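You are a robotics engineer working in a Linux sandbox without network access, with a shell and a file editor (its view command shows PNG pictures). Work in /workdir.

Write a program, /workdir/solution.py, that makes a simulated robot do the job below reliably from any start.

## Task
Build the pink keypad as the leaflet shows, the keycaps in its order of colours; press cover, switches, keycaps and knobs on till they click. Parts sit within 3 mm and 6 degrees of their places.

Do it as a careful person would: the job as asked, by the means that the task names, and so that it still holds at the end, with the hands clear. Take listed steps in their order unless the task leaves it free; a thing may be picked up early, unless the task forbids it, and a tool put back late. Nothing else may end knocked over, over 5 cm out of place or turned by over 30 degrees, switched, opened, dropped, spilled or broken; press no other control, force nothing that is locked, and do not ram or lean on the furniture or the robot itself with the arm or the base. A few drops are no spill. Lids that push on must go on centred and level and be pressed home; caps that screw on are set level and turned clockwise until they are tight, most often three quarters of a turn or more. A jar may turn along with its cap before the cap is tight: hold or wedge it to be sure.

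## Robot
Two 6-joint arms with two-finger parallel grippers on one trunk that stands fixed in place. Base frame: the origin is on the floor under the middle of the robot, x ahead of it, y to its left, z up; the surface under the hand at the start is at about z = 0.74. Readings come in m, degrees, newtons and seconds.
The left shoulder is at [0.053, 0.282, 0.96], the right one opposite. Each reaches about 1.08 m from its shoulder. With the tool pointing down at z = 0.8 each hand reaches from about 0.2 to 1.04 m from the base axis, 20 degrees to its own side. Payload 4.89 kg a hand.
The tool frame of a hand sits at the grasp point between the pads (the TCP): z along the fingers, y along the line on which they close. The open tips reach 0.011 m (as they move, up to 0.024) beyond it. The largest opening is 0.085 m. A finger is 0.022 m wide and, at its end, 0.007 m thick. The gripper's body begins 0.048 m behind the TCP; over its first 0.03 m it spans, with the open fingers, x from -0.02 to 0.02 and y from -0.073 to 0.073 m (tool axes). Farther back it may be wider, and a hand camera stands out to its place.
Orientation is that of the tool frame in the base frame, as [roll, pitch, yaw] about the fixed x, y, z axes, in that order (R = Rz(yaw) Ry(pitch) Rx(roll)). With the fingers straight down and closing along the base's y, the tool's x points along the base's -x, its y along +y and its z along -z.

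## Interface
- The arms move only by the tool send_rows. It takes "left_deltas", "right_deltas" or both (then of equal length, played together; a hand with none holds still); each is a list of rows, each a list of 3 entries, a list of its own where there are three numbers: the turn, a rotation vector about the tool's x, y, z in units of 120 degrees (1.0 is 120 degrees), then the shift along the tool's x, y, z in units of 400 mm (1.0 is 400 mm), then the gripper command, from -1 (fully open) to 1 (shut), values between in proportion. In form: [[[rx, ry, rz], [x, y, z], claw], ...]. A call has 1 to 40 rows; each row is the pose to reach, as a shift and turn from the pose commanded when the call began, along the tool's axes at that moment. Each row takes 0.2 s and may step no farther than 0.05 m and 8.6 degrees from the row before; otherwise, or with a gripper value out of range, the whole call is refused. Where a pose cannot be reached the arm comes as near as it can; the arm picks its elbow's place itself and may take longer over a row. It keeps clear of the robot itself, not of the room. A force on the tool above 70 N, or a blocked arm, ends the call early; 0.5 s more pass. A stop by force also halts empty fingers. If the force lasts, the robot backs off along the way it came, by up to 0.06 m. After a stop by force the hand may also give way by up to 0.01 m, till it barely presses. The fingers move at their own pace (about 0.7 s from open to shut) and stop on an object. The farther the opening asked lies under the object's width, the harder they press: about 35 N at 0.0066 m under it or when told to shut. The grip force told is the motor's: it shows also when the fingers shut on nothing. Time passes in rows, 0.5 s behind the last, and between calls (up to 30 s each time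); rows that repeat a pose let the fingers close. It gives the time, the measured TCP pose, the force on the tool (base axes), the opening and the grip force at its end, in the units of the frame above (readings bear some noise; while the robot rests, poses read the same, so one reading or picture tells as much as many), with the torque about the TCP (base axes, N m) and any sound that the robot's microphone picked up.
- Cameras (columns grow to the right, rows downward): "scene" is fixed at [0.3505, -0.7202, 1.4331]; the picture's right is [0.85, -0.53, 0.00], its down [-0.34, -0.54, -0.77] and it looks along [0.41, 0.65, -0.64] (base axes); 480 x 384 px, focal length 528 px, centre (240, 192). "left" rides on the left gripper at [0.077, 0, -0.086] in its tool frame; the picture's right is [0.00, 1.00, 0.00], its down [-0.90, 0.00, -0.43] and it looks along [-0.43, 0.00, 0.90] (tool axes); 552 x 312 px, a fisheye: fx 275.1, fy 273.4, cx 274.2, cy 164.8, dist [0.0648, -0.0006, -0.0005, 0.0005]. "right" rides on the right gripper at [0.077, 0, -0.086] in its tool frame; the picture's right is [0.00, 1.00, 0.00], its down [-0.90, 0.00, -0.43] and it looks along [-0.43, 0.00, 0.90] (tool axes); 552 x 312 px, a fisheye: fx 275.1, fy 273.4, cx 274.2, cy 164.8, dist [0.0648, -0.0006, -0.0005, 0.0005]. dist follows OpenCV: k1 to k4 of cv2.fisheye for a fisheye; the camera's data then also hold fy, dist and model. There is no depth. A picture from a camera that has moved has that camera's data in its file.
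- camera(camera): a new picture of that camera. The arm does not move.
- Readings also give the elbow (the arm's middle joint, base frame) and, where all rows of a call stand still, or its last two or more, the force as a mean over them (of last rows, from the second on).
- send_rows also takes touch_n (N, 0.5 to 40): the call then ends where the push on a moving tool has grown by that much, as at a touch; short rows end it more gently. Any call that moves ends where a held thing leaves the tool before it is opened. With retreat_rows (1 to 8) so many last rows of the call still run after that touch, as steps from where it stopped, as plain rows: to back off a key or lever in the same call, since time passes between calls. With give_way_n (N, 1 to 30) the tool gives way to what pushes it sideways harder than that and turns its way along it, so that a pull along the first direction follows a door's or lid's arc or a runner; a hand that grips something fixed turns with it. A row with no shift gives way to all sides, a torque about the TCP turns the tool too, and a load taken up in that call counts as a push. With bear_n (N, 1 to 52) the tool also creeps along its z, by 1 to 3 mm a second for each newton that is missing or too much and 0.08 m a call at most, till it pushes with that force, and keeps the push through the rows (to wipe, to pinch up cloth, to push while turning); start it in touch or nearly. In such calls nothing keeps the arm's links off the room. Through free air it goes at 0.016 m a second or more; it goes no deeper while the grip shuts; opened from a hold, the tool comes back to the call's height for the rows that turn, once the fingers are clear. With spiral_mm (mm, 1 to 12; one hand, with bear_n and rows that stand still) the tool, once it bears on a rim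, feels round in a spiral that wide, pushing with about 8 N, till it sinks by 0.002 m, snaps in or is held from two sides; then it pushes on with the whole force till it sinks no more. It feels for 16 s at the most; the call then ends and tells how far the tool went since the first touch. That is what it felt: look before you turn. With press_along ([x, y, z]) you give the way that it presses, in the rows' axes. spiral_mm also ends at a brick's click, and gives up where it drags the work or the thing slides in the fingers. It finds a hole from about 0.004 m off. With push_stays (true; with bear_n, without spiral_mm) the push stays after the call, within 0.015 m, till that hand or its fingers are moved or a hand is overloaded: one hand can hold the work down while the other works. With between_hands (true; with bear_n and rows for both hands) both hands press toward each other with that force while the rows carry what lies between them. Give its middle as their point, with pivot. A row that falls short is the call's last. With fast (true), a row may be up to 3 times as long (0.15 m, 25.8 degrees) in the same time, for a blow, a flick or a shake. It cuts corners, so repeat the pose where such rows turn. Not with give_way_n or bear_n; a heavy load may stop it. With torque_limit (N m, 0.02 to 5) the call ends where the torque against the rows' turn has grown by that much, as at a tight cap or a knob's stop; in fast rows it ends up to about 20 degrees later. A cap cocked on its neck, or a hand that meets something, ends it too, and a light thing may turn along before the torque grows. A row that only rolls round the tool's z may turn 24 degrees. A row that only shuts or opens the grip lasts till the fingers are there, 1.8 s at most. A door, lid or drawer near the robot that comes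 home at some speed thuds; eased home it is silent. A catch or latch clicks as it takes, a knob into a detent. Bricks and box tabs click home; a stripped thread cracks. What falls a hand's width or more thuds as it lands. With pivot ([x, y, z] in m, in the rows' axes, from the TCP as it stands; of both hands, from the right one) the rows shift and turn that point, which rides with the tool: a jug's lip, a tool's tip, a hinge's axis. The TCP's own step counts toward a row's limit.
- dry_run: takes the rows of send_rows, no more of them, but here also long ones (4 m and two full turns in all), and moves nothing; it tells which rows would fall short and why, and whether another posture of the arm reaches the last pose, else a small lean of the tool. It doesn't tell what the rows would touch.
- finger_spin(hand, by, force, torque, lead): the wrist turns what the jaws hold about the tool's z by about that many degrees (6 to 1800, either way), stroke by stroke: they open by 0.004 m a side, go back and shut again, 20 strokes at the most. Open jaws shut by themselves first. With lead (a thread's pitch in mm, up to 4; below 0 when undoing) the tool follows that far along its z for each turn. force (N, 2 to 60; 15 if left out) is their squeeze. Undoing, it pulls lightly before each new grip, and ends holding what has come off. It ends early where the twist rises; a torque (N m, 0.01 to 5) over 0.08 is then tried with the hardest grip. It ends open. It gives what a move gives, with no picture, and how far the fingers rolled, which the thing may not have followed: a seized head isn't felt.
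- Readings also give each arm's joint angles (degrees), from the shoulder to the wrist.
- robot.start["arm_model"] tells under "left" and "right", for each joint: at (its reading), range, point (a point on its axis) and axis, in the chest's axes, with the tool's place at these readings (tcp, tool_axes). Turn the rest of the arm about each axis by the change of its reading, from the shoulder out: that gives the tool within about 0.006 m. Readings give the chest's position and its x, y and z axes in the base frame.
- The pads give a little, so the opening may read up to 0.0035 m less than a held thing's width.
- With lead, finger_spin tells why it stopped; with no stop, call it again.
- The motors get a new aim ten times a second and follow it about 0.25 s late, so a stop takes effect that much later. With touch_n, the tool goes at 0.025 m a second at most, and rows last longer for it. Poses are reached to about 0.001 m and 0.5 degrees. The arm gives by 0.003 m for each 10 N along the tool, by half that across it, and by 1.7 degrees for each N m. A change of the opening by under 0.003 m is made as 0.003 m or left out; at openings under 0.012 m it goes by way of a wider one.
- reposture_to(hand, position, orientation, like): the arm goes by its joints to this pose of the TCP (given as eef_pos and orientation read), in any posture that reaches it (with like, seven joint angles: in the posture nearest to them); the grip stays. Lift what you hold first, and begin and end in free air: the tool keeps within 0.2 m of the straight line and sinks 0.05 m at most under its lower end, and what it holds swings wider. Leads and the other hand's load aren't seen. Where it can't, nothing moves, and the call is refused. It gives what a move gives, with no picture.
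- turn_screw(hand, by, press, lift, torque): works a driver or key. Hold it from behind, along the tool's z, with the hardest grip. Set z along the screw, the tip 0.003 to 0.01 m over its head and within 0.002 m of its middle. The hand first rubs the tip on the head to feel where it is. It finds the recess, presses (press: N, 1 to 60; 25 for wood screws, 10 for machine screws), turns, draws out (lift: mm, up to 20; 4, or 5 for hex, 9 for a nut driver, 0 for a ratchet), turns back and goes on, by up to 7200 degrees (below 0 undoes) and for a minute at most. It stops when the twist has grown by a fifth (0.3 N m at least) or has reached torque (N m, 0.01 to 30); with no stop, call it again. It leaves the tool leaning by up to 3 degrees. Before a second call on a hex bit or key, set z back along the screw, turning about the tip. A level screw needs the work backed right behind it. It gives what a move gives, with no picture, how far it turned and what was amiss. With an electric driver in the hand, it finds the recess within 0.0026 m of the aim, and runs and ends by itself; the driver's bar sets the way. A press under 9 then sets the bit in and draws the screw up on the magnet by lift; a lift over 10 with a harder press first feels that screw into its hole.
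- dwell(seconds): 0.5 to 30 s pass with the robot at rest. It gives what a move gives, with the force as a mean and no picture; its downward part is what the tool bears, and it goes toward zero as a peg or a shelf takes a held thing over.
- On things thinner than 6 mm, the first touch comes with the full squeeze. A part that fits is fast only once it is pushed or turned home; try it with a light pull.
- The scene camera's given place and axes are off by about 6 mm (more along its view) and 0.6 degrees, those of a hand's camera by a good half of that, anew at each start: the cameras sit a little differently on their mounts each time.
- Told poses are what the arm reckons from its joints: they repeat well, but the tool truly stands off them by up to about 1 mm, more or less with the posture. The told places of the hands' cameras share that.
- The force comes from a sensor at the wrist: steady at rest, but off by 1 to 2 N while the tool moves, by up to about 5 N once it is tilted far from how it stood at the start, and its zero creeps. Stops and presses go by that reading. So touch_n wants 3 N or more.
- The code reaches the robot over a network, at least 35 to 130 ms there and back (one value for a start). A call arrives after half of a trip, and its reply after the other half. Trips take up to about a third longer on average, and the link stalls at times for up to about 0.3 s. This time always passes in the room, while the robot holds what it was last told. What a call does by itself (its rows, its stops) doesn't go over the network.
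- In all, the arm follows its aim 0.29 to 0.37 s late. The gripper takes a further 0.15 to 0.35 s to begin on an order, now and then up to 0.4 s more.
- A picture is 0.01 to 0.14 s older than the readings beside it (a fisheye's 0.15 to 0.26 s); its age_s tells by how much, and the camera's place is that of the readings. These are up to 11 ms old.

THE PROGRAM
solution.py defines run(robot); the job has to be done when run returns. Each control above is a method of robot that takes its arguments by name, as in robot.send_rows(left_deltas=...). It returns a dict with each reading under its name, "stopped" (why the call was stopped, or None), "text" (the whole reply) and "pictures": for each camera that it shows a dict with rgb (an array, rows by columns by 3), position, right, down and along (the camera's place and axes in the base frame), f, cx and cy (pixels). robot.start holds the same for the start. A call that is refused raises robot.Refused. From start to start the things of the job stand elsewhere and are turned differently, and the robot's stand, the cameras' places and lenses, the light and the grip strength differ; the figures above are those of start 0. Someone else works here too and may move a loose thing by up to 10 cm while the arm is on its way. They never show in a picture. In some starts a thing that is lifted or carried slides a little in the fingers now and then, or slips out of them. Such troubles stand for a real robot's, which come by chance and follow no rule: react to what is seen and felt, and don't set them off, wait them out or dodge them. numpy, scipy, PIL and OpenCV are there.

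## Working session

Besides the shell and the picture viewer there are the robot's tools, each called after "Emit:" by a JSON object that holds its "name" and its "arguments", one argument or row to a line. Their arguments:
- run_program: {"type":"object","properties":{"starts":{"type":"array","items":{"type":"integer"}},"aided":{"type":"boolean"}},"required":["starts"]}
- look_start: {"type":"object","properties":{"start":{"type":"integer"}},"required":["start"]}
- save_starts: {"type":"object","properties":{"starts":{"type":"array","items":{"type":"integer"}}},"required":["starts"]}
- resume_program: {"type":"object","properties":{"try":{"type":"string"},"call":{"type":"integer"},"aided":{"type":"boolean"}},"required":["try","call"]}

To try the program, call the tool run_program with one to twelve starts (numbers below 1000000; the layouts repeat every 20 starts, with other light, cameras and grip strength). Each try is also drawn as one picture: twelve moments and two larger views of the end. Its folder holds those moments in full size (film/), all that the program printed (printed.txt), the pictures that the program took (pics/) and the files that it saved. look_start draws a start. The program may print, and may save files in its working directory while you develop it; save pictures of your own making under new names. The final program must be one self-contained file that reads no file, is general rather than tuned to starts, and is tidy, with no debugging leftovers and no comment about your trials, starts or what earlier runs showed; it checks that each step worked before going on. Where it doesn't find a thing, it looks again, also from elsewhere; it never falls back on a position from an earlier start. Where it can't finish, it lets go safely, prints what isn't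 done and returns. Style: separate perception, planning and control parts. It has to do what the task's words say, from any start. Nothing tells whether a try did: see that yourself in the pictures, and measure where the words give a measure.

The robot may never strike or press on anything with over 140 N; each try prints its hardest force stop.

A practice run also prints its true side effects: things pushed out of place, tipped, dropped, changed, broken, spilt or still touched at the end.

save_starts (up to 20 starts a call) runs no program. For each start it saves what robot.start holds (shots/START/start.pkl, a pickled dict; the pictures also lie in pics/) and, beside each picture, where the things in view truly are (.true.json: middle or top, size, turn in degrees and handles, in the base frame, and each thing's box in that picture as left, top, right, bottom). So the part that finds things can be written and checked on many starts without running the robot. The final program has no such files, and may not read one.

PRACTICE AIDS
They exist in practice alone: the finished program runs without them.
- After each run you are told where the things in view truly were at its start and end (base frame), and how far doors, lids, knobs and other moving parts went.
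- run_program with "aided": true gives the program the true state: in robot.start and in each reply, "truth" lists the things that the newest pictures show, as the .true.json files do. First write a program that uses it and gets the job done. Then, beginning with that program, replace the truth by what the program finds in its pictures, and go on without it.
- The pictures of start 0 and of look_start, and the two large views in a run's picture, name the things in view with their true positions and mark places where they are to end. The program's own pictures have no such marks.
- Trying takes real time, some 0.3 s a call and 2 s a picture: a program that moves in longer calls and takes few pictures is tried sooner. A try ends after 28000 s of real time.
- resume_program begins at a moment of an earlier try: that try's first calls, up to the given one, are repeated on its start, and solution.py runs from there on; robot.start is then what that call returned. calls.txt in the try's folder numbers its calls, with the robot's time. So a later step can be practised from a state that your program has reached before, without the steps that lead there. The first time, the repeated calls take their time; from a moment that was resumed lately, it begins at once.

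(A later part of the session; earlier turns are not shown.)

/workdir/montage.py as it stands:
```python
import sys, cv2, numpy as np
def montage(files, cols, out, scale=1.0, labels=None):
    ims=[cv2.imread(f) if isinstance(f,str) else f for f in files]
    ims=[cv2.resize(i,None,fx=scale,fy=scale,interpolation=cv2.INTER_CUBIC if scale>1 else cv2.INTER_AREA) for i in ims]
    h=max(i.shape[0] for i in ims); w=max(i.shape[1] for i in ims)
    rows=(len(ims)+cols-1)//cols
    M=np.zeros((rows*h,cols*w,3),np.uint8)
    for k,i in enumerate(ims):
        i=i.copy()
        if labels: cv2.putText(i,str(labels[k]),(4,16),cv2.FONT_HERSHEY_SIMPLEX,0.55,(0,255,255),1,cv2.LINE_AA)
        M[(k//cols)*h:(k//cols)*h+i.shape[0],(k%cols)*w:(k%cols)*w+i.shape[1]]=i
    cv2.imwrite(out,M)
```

View /workdir/viz/m0.png

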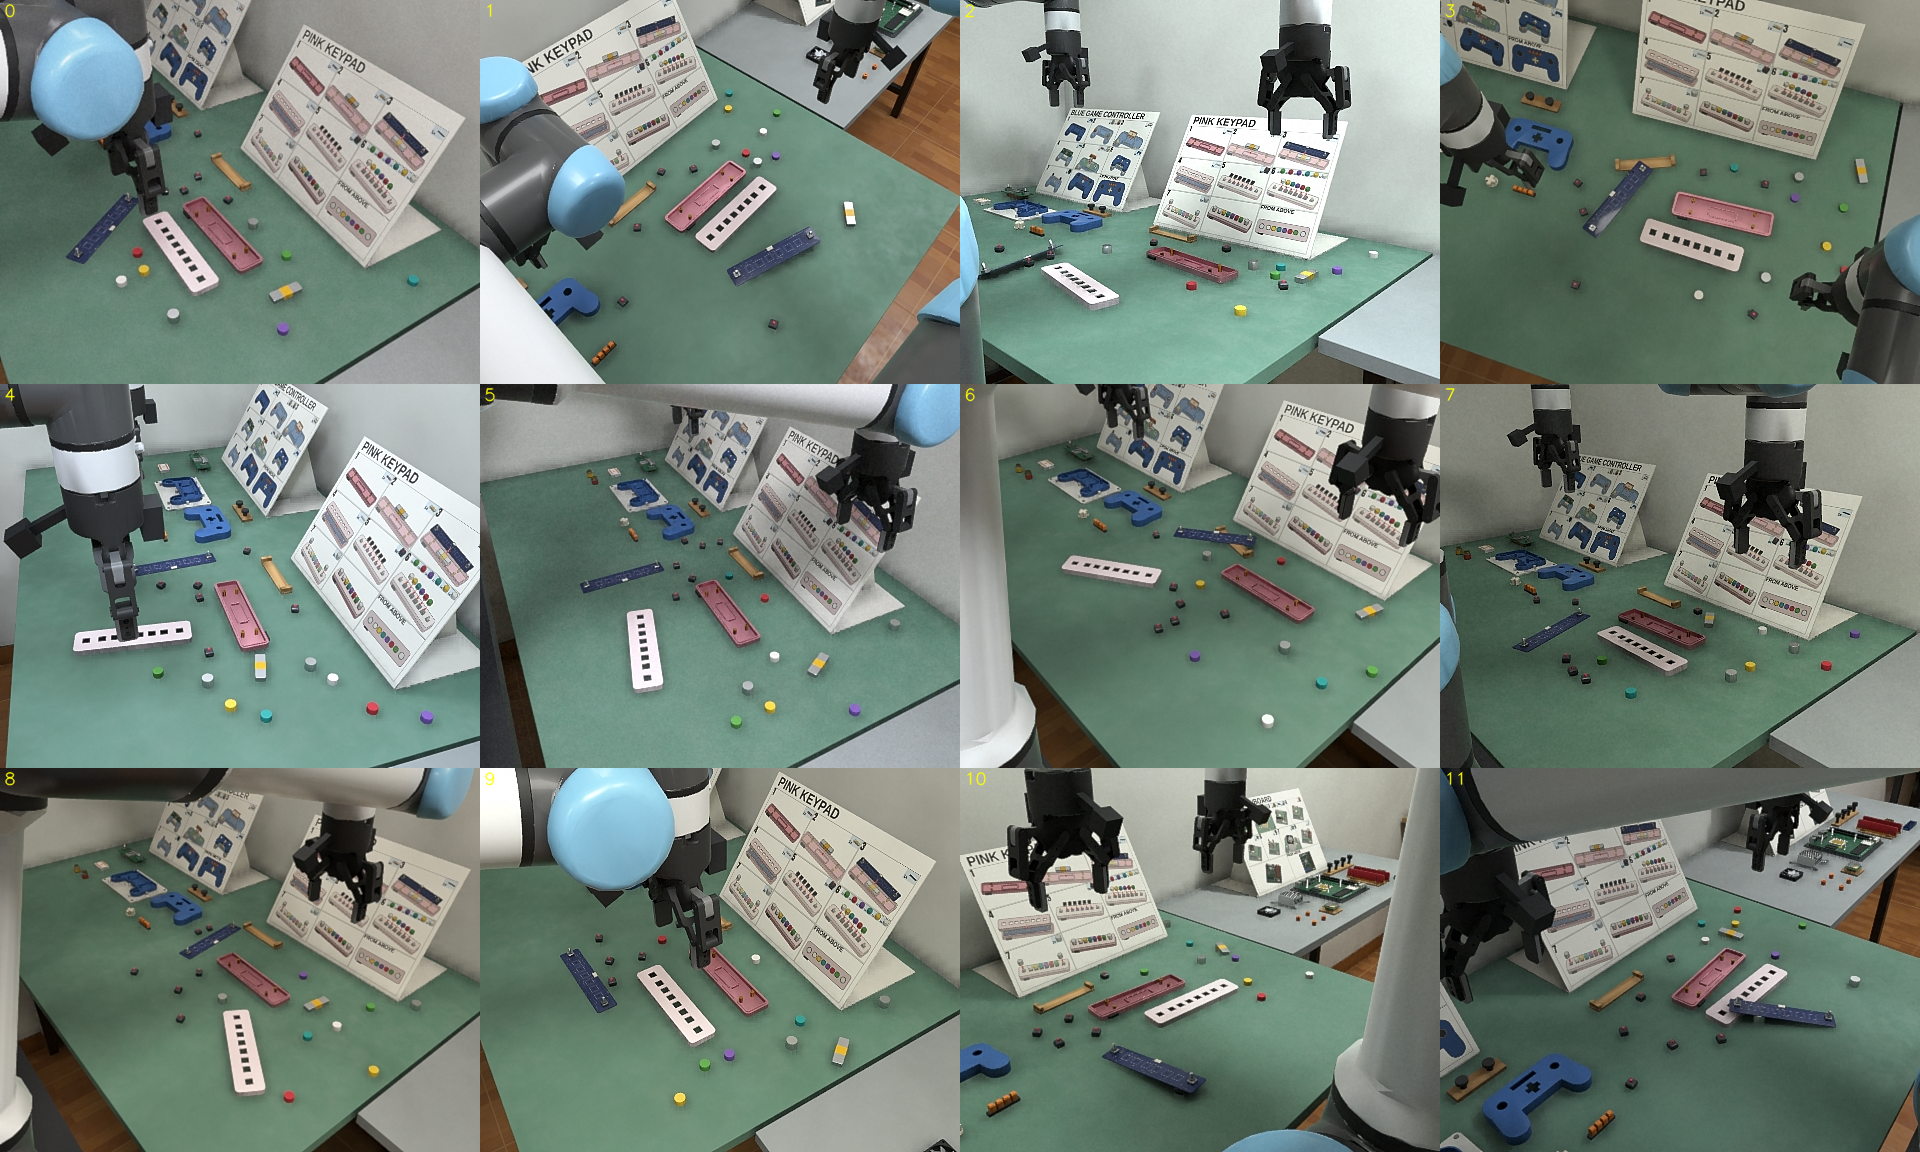

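View /workdir/viz/s0.png

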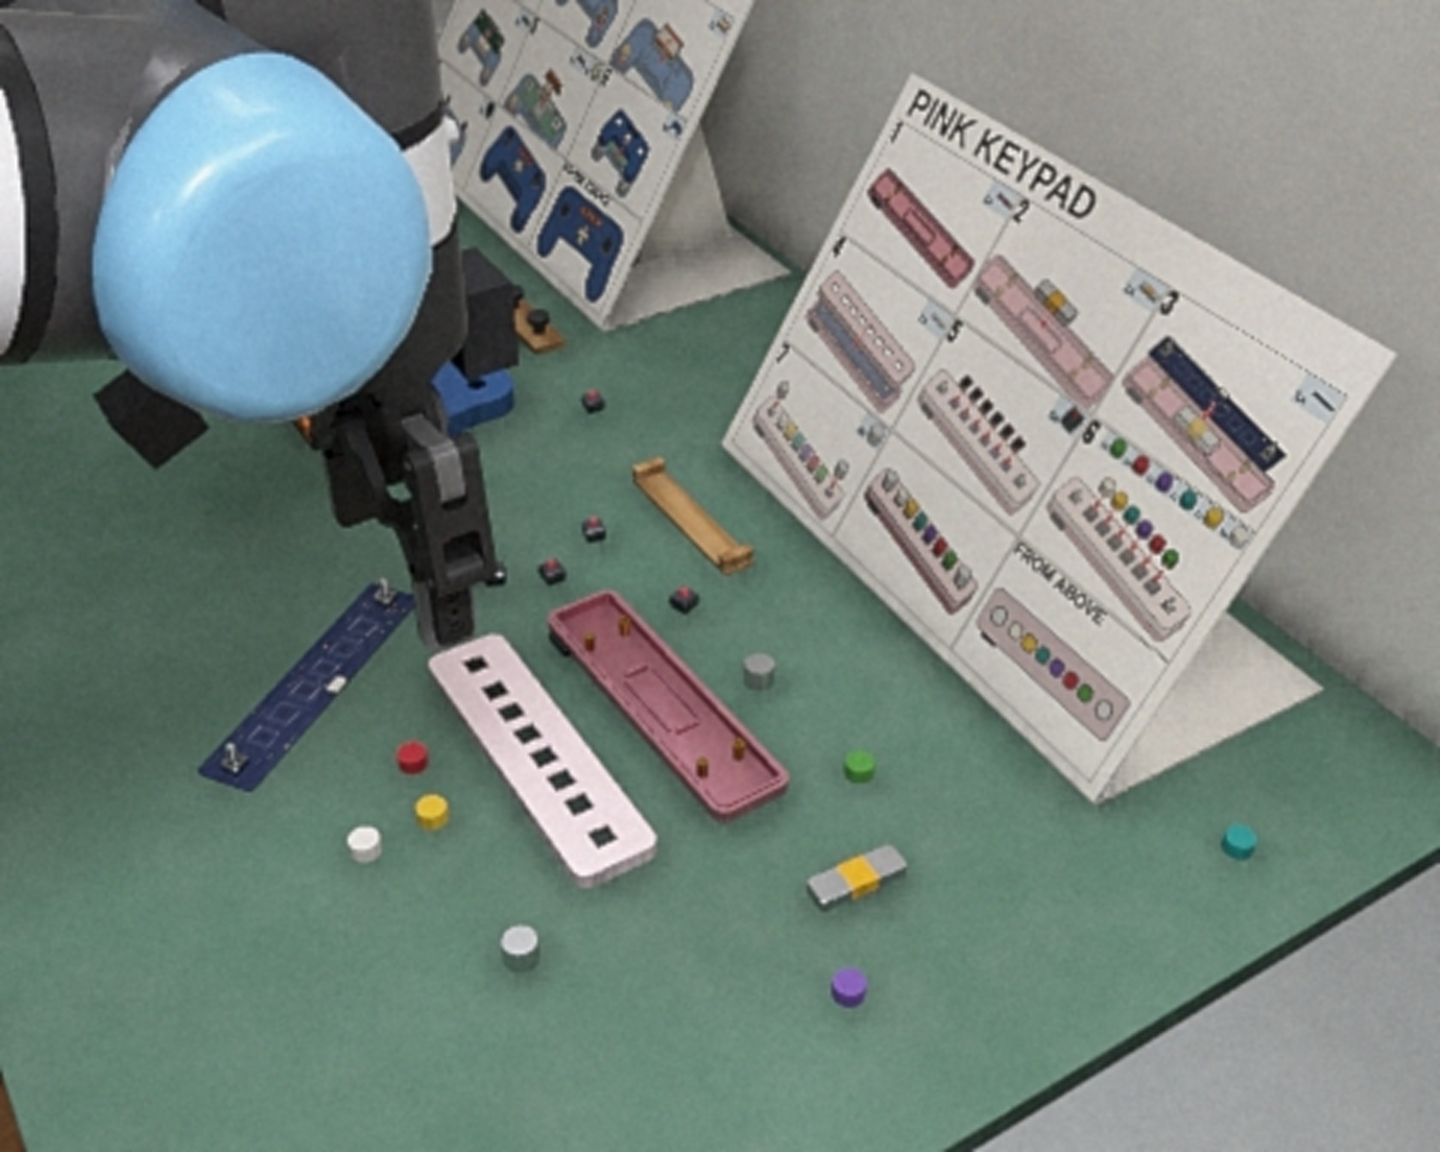

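View /workdir/viz/m1.png

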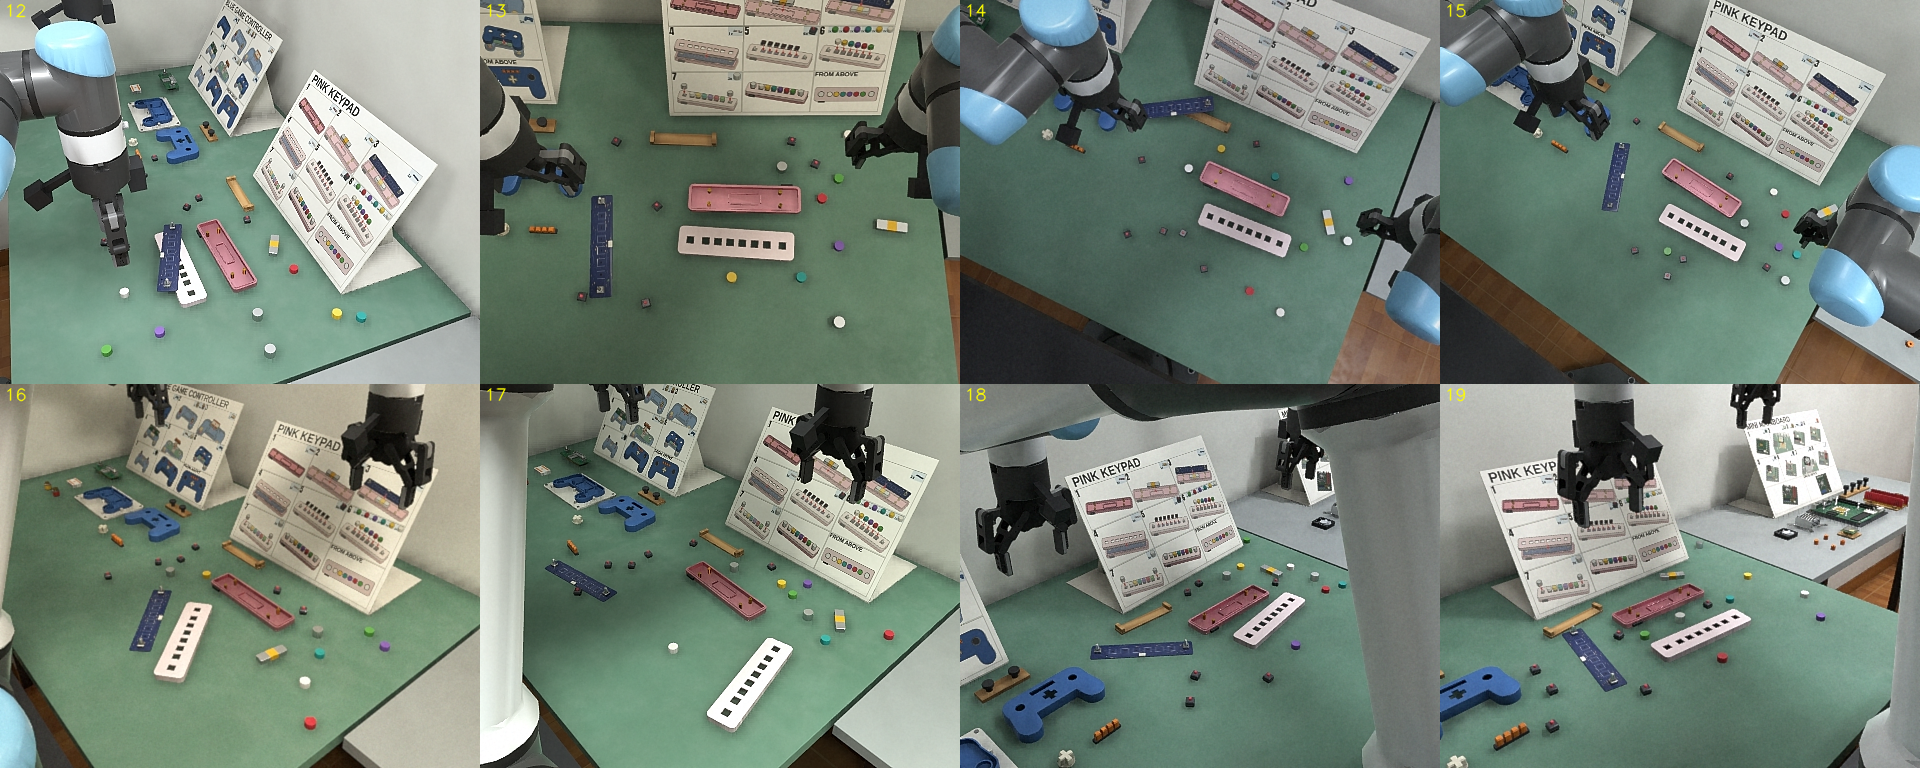

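```bash
cd /workdir; python3 - <<'E'
import json,glob,pickle
for s in range(20):
    st=pickle.load(open(f'shots/{s}/start.pkl','rb'))
    th={}
    for c in ['scene','left','right']:
        for t in json.load(open(f'/workdir/shots/{s}/pics/000_{c}.true.json'))['things']:
            th[(t['name'],tuple(t['centre']))]=t
    b=[t for t in th.values() if 'board' in t['name']][0]
    p=st['pictures']
    print(s,st['left_eef_pos'],st['left_orientation'],st['right_eef_pos'],st['right_orientation'],st['chest position'],'| board',b['centre'],b['tilt'],b['foot_top_z'], [ (t['name'],t['tilt'],t['foot_top_z']) for t in th.values() if (t['tilt']!=0 or t['foot_top_z'][0]>0.741) and 'board' not in t['name']], p['right']['f'],p['right']['cx'],p['right']['rgb'].shape,p['left']['f'])
E
```

```text
0 [0.6061, 0.2599, 0.9976] [180.0, 0.0, 180.0] [0.5149, -0.2216, 1.027] [-179.9, 0.1, -180.0] [0.0, -0.0001, 0.96] | board [0.531, 0.033, 0.75] 0 [0.74, 0.76] [] 275.1 274.2 (312, 552, 3) 275.1
1 [0.6528, 0.2416, 0.9779] [-179.9, 0.0, -180.0] [0.533, -0.2856, 0.9894] [-180.0, 0.0, -180.0] [0.0001, 0.0001, 0.9599] | board [0.468, -0.046, 0.759] 5 [0.74, 0.777] [] 275.1 274.2 (312, 552, 3) 275.1
2 [0.6908, 0.3022, 1.0401] [-179.9, -0.1, 180.0] [0.7007, -0.2919, 1.0111] [179.9, 0.0, -179.9] [-0.0001, -0.0001, 0.9599] | board [0.492, 0.187, 0.757] 23 [0.74, 0.774] [] 275.1 274.2 (312, 552, 3) 275.1
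3 [0.6062, 0.2056, 1.0428] [-180.0, 0.0, 180.0] [0.5517, -0.3157, 1.06] [180.0, 0.0, 180.0] [-0.0001, 0.0002, 0.9599] | board [0.722, 0.099, 0.753] 2 [0.74, 0.766] [] 275.1 274.2 (312, 552, 3) 275.1
4 [0.6113, 0.1606, 0.9797] [-180.0, -0.1, 180.0] [0.5369, -0.3358, 1.0197] [180.0, 0.1, -180.0] [0.0, -0.0001, 0.96] | board [0.67, 0.166, 0.75] 0 [0.74, 0.76] [] 275.1 274.2 (312, 552, 3) 275.1
5 [0.661, 0.1841, 1.0327] [179.9, 0.0, 179.9] [0.7218, -0.3405, 1.0148] [-180.0, 0.0, 180.0] [0.0002, -0.0001, 0.96] | board [0.446, 0.09, 0.75] 0 [0.74, 0.76] [] 275.1 274.2 (312, 552, 3) 275.1
6 [0.6132, 0.2596, 1.0007] [-180.0, 0.0, -179.9] [0.6111, -0.3209, 1.0299] [180.0, 0.0, 180.0] [-0.0001, -0.0, 0.9599] | board [0.751, 0.131, 0.754] 3 [0.74, 0.769] [] 275.1 274.2 (312, 552, 3) 275.1
7 [0.5476, 0.1193, 1.0131] [-180.0, 0.0, 180.0] [0.5395, -0.44, 0.9895] [180.0, 0.0, 180.0] [0.0001, -0.0002, 0.9601] | board [0.455, 0.017, 0.75] 0 [0.74, 0.76] [] 275.1 274.2 (312, 552, 3) 275.1
8 [0.6479, 0.3713, 1.0859] [180.0, 0.0, -180.0] [0.6371, -0.2169, 1.0233] [-180.0, 0.0, 180.0] [0.0001, 0.0, 0.9599] | board [0.672, 0.18, 0.75] 0 [0.74, 0.76] [] 275.1 274.2 (312, 552, 3) 275.1
9 [0.6688, 0.238, 1.0242] [180.0, 0.0, 180.0] [0.6072, -0.3312, 1.0565] [-180.0, 0.0, -180.0] [-0.0001, -0.0, 0.96] | board [0.558, 0.001, 0.75] 0 [0.74, 0.76] [] 275.1 274.2 (312, 552, 3) 275.1
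10 [0.5099, 0.2335, 1.0562] [180.0, 0.0, -180.0] [0.5852, -0.1633, 1.0014] [-180.0, 0.0, 180.0] [0.0, -0.0, 0.96] | board [0.475, 0.144, 0.759] 5 [0.74, 0.778] [] 275.1 274.2 (312, 552, 3) 275.1
11 [0.5816, 0.4638, 1.0324] [-179.8, 0.0, -179.7] [0.5525, -0.0959, 0.9828] [-180.0, 0.0, 180.0] [-0.0001, -0.0001, 0.9599] | board [0.436, 0.02, 0.761] 7 [0.74, 0.783] [] 275.1 274.2 (312, 552, 3) 275.1
12 [0.5483, 0.1163, 1.0691] [-180.0, 0.0, 180.0] [0.5024, -0.3288, 0.9936] [180.0, 0.0, -180.0] [0.0, 0.0, 0.96] | board [0.609, -0.15, 0.761] 0 [0.751, 0.771] [] 275.1 274.2 (312, 552, 3) 275.1
13 [0.5402, 0.1496, 1.0669] [-180.0, 0.0, -179.9] [0.6267, -0.3216, 0.9825] [179.9, 0.1, -179.9] [-0.0, 0.0001, 0.96] | board [0.553, 0.137, 0.75] 0 [0.74, 0.76] [] 275.1 274.2 (312, 552, 3) 275.1
14 [0.5406, 0.1484, 1.0501] [180.0, 0.0, 180.0] [0.5545, -0.3722, 0.996] [-180.0, 0.1, -180.0] [0.0, -0.0001, 0.96] | board [0.71, 0.128, 0.762] 8 [0.74, 0.784] [] 275.1 274.2 (312, 552, 3) 275.1
15 [0.521, 0.2059, 1.0773] [179.9, 0.2, -180.0] [0.5665, -0.2812, 1.0271] [-180.0, 0.0, -180.0] [0.0003, -0.0002, 0.9599] | board [0.59, 0.225, 0.75] 0 [0.74, 0.76] [] 275.1 274.2 (312, 552, 3) 275.1
16 [0.6651, 0.278, 1.0137] [-180.0, 0.0, -179.9] [0.702, -0.3499, 1.0273] [-179.8, 0.1, -179.9] [-0.0, -0.0001, 0.9598] | board [0.433, -0.066, 0.75] 0 [0.74, 0.76] [] 275.1 274.2 (312, 552, 3) 275.1
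17 [0.5309, 0.1801, 1.0784] [180.0, 0.0, -180.0] [0.6396, -0.2295, 1.0421] [-180.0, 0.1, -180.0] [0.0, 0.0002, 0.9601] | board [0.404, 0.202, 0.75] 0 [0.74, 0.76] [] 275.1 274.2 (312, 552, 3) 275.1
18 [0.6772, 0.2866, 0.9938] [-180.0, 0.0, 180.0] [0.6094, -0.3179, 0.9781] [-180.0, 0.0, -180.0] [0.0001, 0.0, 0.9601] | board [0.642, 0.118, 0.75] 0 [0.74, 0.76] [] 275.1 274.2 (312, 552, 3) 275.1
19 [0.541, 0.1446, 1.0203] [180.0, 0.1, -179.9] [0.6848, -0.3693, 1.0708] [-179.9, 0.0, -179.9] [0.0001, -0.0, 0.9598] | board [0.606, 0.152, 0.75] 0 [0.74, 0.76] [] 275.1 274.2 (312, 552, 3) 275.1
```

```bash
cd /workdir; mkdir -p dev; cat > dev/base.py <<'E'
import numpy as np, pickle, time
from scipy.spatial.transform import Rotation as Rot
DOWN=np.diag([-1.,1.,-1.])
def down(yaw=0,pitch=0):
    return Rot.from_euler('z',yaw,degrees=True).as_matrix()@Rot.from_euler('y',-pitch,degrees=True).as_matrix()@DOWN
class Arm:
    def __init__(s,robot,hand,shared):
        s.r=robot; s.h=hand; s.sh=shared; s.grip=-1.0
    @property
    def last(s): return s.sh['last']
    def pose(s):
        return np.array(s.last[s.h+'_eef_pos']), Rot.from_euler('xyz',s.last[s.h+'_orientation'],degrees=True).as_matrix()
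    def rows(s,targets,step=0.045,astep=8):
        p0,R0=s.pose(); rows=[]; p,R=p0,R0
        for (p1,R1,g) in targets:
            p1=np.array(p1,float)
            rv=Rot.from_matrix(R.T@R1).as_rotvec()
            n=max(1,int(np.ceil(max(np.linalg.norm(p1-p)/step,np.degrees(np.linalg.norm(rv))/astep))))
            for k in range(1,n+1):
                pk=p+(p1-p)*k/n; Rk=R@Rot.from_rotvec(rv*k/n).as_matrix()
                rows.append([(Rot.from_matrix(R0.T@Rk).as_rotvec()/np.radians(120)).tolist(),(R0.T@(pk-p0)/0.4).tolist(),float(g)])
            p,R=p1,R1
        return rows
    def send(s,rows,**kw):
        t=time.time()
        r=s.r.send_rows(**{s.h+'_deltas':rows},**kw); s.sh['last']=r
        return r
    def go(s,p,R=None,grip=None,step=0.045,hold=0,**kw):
        if grip is not None: s.grip=grip
        if R is None: R=s.pose()[1]
        rows=s.rows([(p,R,s.grip)],step)
        rows+=[rows[-1]]*hold
        r=s.send(rows[:40],**kw)
        if len(rows)>40 and not r['stopped']: return s.go(p,R,grip,step,hold,**kw)
        return r
    def show(s,tag=''):
        r=s.last; h=s.h
        print(tag,'t',r['time'],r[h+'_eef_pos'],r[h+'_orientation'],'F',r[h+'_ft_force'],'T',r[h+'_torque'],'w',r[h+'_grip_width'],r[h+'_grip_force'],'|',r['stopped'],[l for l in r['text'].split('\n') if not l.startswith(('left','right','chest','time'))])
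def claw(w): return float(np.clip(1-2*w/0.085,-1,1))
def things(r,name): return [t for t in (r['truth']['things'] if isinstance(r['truth'],dict) else r['truth']) if name in t['name']]
E
cat > dev/e1.py <<'E'
def run(robot):
    sh={'last':robot.start}
    A=Arm(robot,'right',sh); L=Arm(robot,'left',sh)
    print(robot.start['truth'])
    print([m for m in dir(robot)])
    shots=[]
    def snap(arm,tag):
        t=time.time()
        r=robot.camera(camera=arm.h)
        print('camera',time.time()-t, list(r.keys()))
        shots.append((tag,r['pictures'][arm.h],arm.pose(),r.get('truth')))
    r=L.go([0.45,0.42,1.0]); print(r['text'], list(r.keys()), r['pictures'].keys())
    def look(tag,xy,h,yaw=0,pitch=0):
        R=down(yaw,pitch)
        cam=np.array([.077,0,-.086]); al=np.array([-.43,0,.9])
        p=np.array([xy[0],xy[1],0.75])-R@(cam+al*h)
        t=time.time()
        r=A.go(p,R); print(tag,p.round(4),time.time()-t); A.show(); snap(A,tag)
    look('case',(.704,-.101),.17)
    look('case2',(.704,-.101),.15,0,-25)
    look('cover',(.62,-.1),.17)
    look('caps',(.54,-.11),.15)
    look('board',(.531,.033),.17,-55)
    look('board2',(.531,.033),.15,-55,-25)
    look('sw',(.69,.06),.15,0)
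    look('bat',(.728,-.279),.15,0)
    A.go([.6,-.12,.95],down(0))
    A.go([.70,-.12,.93],down(0,35)); snap(A,'leaf')
    A.go([.72,-.2,.86],down(0,35)); snap(A,'leaf2')
    A.go([.72,-.03,.86],down(0,35)); snap(A,'leaf3')
    A.go([.76,-.03,.95],down(0,35)); snap(A,'leaf4')
    A.go([.76,-.2,.95],down(0,35)); snap(A,'leaf5')
    pickle.dump(shots,open('e1.pkl','wb'))
E
cat dev/base.py dev/e1.py > solution.py
```

```text
(no output)
```

Emit:
{"name": "run_program", "arguments": {
  "starts": [0],
  "aided": true
}}

```text
start 0: the program ran to its end; ended at 32 s after 28 calls; force stops 0; side effects: none; picture: runs/002_start0/film.png
truly, at the start (base frame, m): keypad case middle [0.704, -0.101, 0.75], turned -88.0 degrees; keypad battery middle [0.728, -0.279, 0.745], turned -3.0 degrees; keypad board middle [0.531, 0.033, 0.75], turned -145.0 degrees; keypad cover middle [0.62, -0.1, 0.746], turned -90.0 degrees; key switch middle [0.655, 0.107, 0.748], turned 141.0 degrees; white keycap middle [0.505, -0.113, 0.745], turned 86.0 degrees; key switch middle [0.706, 0.045, 0.748], turned 89.0 degrees; yellow keycap middle [0.547, -0.111, 0.745], turned 161.0 degrees; key switch middle [0.672, 0.063, 0.748], turned -24.0 degrees; teal keycap middle [0.931, -0.373, 0.745], turned -1.0 degrees; key switch middle [0.829, 0.213, 0.748], turned -95.0 degrees; purple keycap middle [0.682, -0.336, 0.745], turned 155.0 degrees; key switch middle [0.768, -0.027, 0.748], turned -71.0 degrees; red keycap middle [0.555, -0.066, 0.745], turned 157.0 degrees; key switch middle [0.752, 0.071, 0.748], turned -104.0 degrees; green keycap middle [0.779, -0.212, 0.745], turned 73.0 degrees
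truly, at the end (base frame, m): keypad case middle [0.704, -0.101, 0.75], turned -88.0 degrees; keypad battery middle [0.728, -0.279, 0.745], turned -3.0 degrees; keypad board middle [0.531, 0.033, 0.75], turned -145.0 degrees; keypad cover middle [0.62, -0.1, 0.746], turned -90.0 degrees; key switch middle [0.655, 0.107, 0.748], turned 141.0 degrees; white keycap middle [0.505, -0.113, 0.745], turned 86.0 degrees; key switch middle [0.706, 0.045, 0.748], turned 89.0 degrees; yellow keycap middle [0.547, -0.111, 0.745], turned 161.0 degrees; key switch middle [0.672, 0.063, 0.748], turned -24.0 degrees; teal keycap middle [0.931, -0.373, 0.745], turned -1.0 degrees; key switch middle [0.829, 0.213, 0.748], turned -95.0 degrees; purple keycap middle [0.682, -0.336, 0.745], turned 155.0 degrees; key switch middle [0.768, -0.027, 0.748], turned -71.0 degrees; red keycap middle [0.555, -0.066, 0.745], turned 157.0 degrees; key switch middle [0.752, 0.071, 0.748], turned -104.0 degrees; green keycap middle [0.779, -0.212, 0.745], turned 73.0 degrees
rce', 'right_joint angles', 'right_elbow', "left joints allow a turn about the tool's z of", 'chest position', 'chest axes', 'truth', 'pictures'] dict_keys([])
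case [ 0.7079 -0.101   0.817 ] 0.45182085037231445
 t 3.9 [0.7068, -0.1017, 0.8175] [-179.8, -0.1, 180.0] F [-1.3, -0.4, -0.2] T [0.06, -0.19, -0.01] w 0.0851 0.0 | None []
camera 0.6878945827484131 ['stopped', 'text', 'taken', 'truth', 'pictures']
case2 [ 0.736  -0.101   0.7891] 0.32233214378356934
 t 5.5 [0.7369, -0.1006, 0.7891] [179.6, -24.9, -179.7] F [-0.6, 0.1, 0.4] T [0.02, -0.1, 0.02] w 0.0851 0.0 | None []
camera 0.6939675807952881 ['stopped', 'text', 'taken', 'truth', 'pictures']
cover [ 0.6239 -0.1     0.817 ] 0.4682908058166504
 t 8.1 [0.6248, -0.0993, 0.8158] [-180.0, -0.2, 180.0] F [-0.4, 0.1, 0.0] T [0.0, -0.06, 0.0] w 0.0851 0.1 | None []
camera 0.7115869522094727 ['stopped', 'text', 'taken', 'truth', 'pictures']
caps [ 0.5525 -0.11    0.799 ] 0.28527164459228516
 t 9.5 [0.5522, -0.1103, 0.7994] [-179.7, 0.3, 180.0] F [-0.4, -0.4, -0.2] T [0.07, -0.06, 0.0] w 0.0851 0.0 | None []
camera 0.604001522064209 ['stopped', 'text', 'taken', 'truth', 'pictures']
board [0.5332 0.0298 0.817 ] 0.41596102714538574
 t 11.8 [0.5333, 0.0298, 0.8171] [-179.9, 0.1, 124.8] F [0.0, -0.8, -0.6] T [0.11, 0.0, -0.01] w 0.0851 0.0 | None []
camera 0.6778223514556885 ['stopped', 'text', 'taken', 'truth', 'pictures']
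board2 [0.5494 0.0068 0.7891] 0.43518590927124023
 t 14.3 [0.5486, 0.0067, 0.7887] [179.7, -25.3, 125.3] F [-0.8, 0.9, 1.3] T [-0.16, -0.13, 0.01] w 0.0851 0.0 | None []
camera 0.7342500686645508 ['stopped', 'text', 'taken', 'truth', 'pictures']
sw [0.7025 0.06   0.799 ] 0.5076580047607422
 t 17.0 [0.7023, 0.0602, 0.7994] [-179.7, -0.2, -180.0] F [-0.2, -0.6, -0.1] T [0.08, -0.02, 0.0] w 0.0851 0.1 | None []
camera 0.6040840148925781 ['stopped', 'text', 'taken', 'truth', 'pictures']
bat [ 0.7405 -0.279   0.799 ] 0.4660146236419678
 t 19.5 [0.7399, -0.2792, 0.7984] [179.8, -0.1, -180.0] F [-1.0, 0.4, 0.0] T [-0.07, -0.13, 0.01] w 0.0851 0.0 | None []
camera 0.5207104682922363 ['stopped', 'text', 'taken', 'truth', 'pictures']
camera 0.56888747215271 ['stopped', 'text', 'taken', 'truth', 'pictures']
camera 0.5404298305511475 ['stopped', 'text', 'taken', 'truth', 'pictures']
camera 0.5796093940734863 ['stopped', 'text', 'taken', 'truth', 'pictures']
camera 0.5780670642852783 ['stopped', 'text', 'taken', 'truth', 'pictures']
camera 0.5311257839202881 ['stopped', 'text', 'taken', 'truth', 'pictures']
```

```bash
cd /workdir; ls runs/002_start0 runs/002_start0/pics; head -c 6000 runs/002_start0/printed.txt | tail -c 3200; cat runs/002_start0/calls.txt | head -8 | cut -c1-300; cat runs/002_start0/pics/003_right.json
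```

```text
runs/002_start0:
calls.txt
e1.pkl
film
film.png
pics
printed.txt
solution.py

runs/002_start0/pics:
000_left.json
000_left.png
000_right.json
000_right.png
000_scene.json
000_scene.png
003_right.json
003_right.png
006_right.json
006_right.png
008_right.json
008_right.png
010_right.json
010_right.png
013_right.json
013_right.png
015_right.json
015_right.png
018_right.json
018_right.png
020_right.json
020_right.png
024_right.json
024_right.png
026_right.json
026_right.png
028_right.json
028_right.png
031_right.json
031_right.png
033_right.json
033_right.png
: [-179.8, 0.2, -180.0]
left_ft_force: [0.2, 0.8, -0.7]
left_torque: [-0.12, 0.03, 0.0]
left_grip_width: 0.0851
left_grip_force: 0.0
left_joint angles: [-20.2, -14.3, 0.0, 123.7, 109.6, 89.7, -20.2]
left_elbow: [-0.0359, 0.3768, 1.372]
right_eef_pos: [0.5151, -0.2212, 1.027]
right_orientation: [180.0, 0.1, -180.0]
right_ft_force: [0.1, 0.1, 0.5]
right_torque: [-0.02, 0.04, 0.0]
right_grip_width: 0.0851
right_grip_force: 0.0
right_joint angles: [7.9, 0.4, 0.0, 106.8, 107.3, 90.0, 7.9]
right_elbow: [0.062, -0.4129, 1.3852]
left joints allow a turn about the tool's z of: [150.0, -190.0]
chest position: [0.0, -0.0001, 0.96]
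chest axes: [[1.0, 0.0001, 0.0], [-0.0001, 1.0, 0.0], [0.0, 0.0, 1.0]] ['stopped', 'text', 'time', 'left_eef_pos', 'left_orientation', 'left_ft_force', 'left_torque', 'left_grip_width', 'left_grip_force', 'left_joint angles', 'left_elbow', 'right_eef_pos', 'right_orientation', 'right_ft_force', 'right_torque', 'right_grip_width', 'right_grip_force', 'right_joint angles', 'right_elbow', "left joints allow a turn about the tool's z of", 'chest position', 'chest axes', 'truth', 'pictures'] dict_keys([])
case [ 0.7079 -0.101   0.817 ] 0.45182085037231445
 t 3.9 [0.7068, -0.1017, 0.8175] [-179.8, -0.1, 180.0] F [-1.3, -0.4, -0.2] T [0.06, -0.19, -0.01] w 0.0851 0.0 | None []
camera 0.6878945827484131 ['stopped', 'text', 'taken', 'truth', 'pictures']
case2 [ 0.736  -0.101   0.7891] 0.32233214378356934
 t 5.5 [0.7369, -0.1006, 0.7891] [179.6, -24.9, -179.7] F [-0.6, 0.1, 0.4] T [0.02, -0.1, 0.02] w 0.0851 0.0 | None []
camera 0.6939675807952881 ['stopped', 'text', 'taken', 'truth', 'pictures']
cover [ 0.6239 -0.1     0.817 ] 0.4682908058166504
 t 8.1 [0.6248, -0.0993, 0.8158] [-180.0, -0.2, 180.0] F [-0.4, 0.1, 0.0] T [0.0, -0.06, 0.0] w 0.0851 0.1 | None []
camera 0.7115869522094727 ['stopped', 'text', 'taken', 'truth', 'pictures']
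caps [ 0.5525 -0.11    0.799 ] 0.28527164459228516
 t 9.5 [0.5522, -0.1103, 0.7994] [-179.7, 0.3, 180.0] F [-0.4, -0.4, -0.2] T [0.07, -0.06, 0.0] w 0.0851 0.0 | None []
camera 0.604001522064209 ['stopped', 'text', 'taken', 'truth', 'pictures']
board [0.5332 0.0298 0.817 ] 0.41596102714538574
 t 11.8 [0.5333, 0.0298, 0.8171] [-179.9, 0.1, 124.8] F [0.0, -0.8, -0.6] T [0.11, 0.0, -0.01] w 0.0851 0.0 | None []
camera 0.6778223514556885 ['stopped', 'text', 'taken', 'truth', 'pictures']
board2 [0.5494 0.0068 0.7891] 0.43518590927124023
 t 14.3 [0.5486, 0.0067, 0.7887] [179.7, -25.3, 125.3] F [-0.8, 0.9, 1.3] T [-0.16, -0.13, 0.01] w 0.0851 0.0 | None []
camera 0.7342500686645508 ['stopped', 'text', 'taken', 'truth', 'pictures']
sw [0.7025 0.06   0.799 ] 0.5076580047607422
 t 17.0 [0.7023, 0.0602, 0.7994] [-179.7, -0.2, -180.0] F [-0.2, -0.6, -0.1] T [0.08, -0.02, 0.0] w 0.0851 0.1 | None []
camera 0.6040840148925781 ['stopped', 'text', 'taken', 'truth', 'pictures']
bat [ 0.7405 -0.279   0.799 ] 0.4660146236419678
 t 19.5 [0.7399, -0.2792, 0.7984] [179.8, -0.1, -180.0] F [-1.0, 0.4, 0.0] T [-0.07, -0.13, 0.01] w 0.0851 0.0 | None []
camera 0.5207104682922363 ['stopped', 'text', 'taken', 'truth', 'pictures']
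camera 0.56888747215271 ['stopped', 'text', 'taken', 'truth', 'pictures']
camera 0.5404298305511475 ['st1 1.7 s send_rows
2 3.9 s send_rows
3 4.0 s camera
4 5.5 s send_rows
5 5.7 s camera
6 8.1 s send_rows
7 8.2 s camera
8 9.5 s send_rows
{"position": [0.6314, -0.1013, 0.9029], "right": [-0.0019, 1.0, -0.0009], "down": [0.9031, 0.002, 0.4293], "along": [0.4293, -0.0, -0.9031], "f": 275.1, "cx": 274.2, "cy": 164.8, "fy": 273.4, "dist": [0.0648, -0.0006, -0.0005, 0.0005], "model": "fisheye", "age_s": 0.2}
```

```bash
cd /workdir; python3 -c "
from montage import *
d='runs/002_start0/pics/'
montage([d+f'{i:03d}_right.png' for i in (3,6,8,10)],2,'viz/a.png',1.8)
montage([d+f'{i:03d}_right.png' for i in (13,15,18,20)],2,'viz/b.png',1.8)
montage([cv2.imread(d+f'{i:03d}_right.png')[::-1,::-1].copy() for i in (24,26,28,31,33)],2,'viz/c.png',1.8)
"
```

```text
(no output)
```

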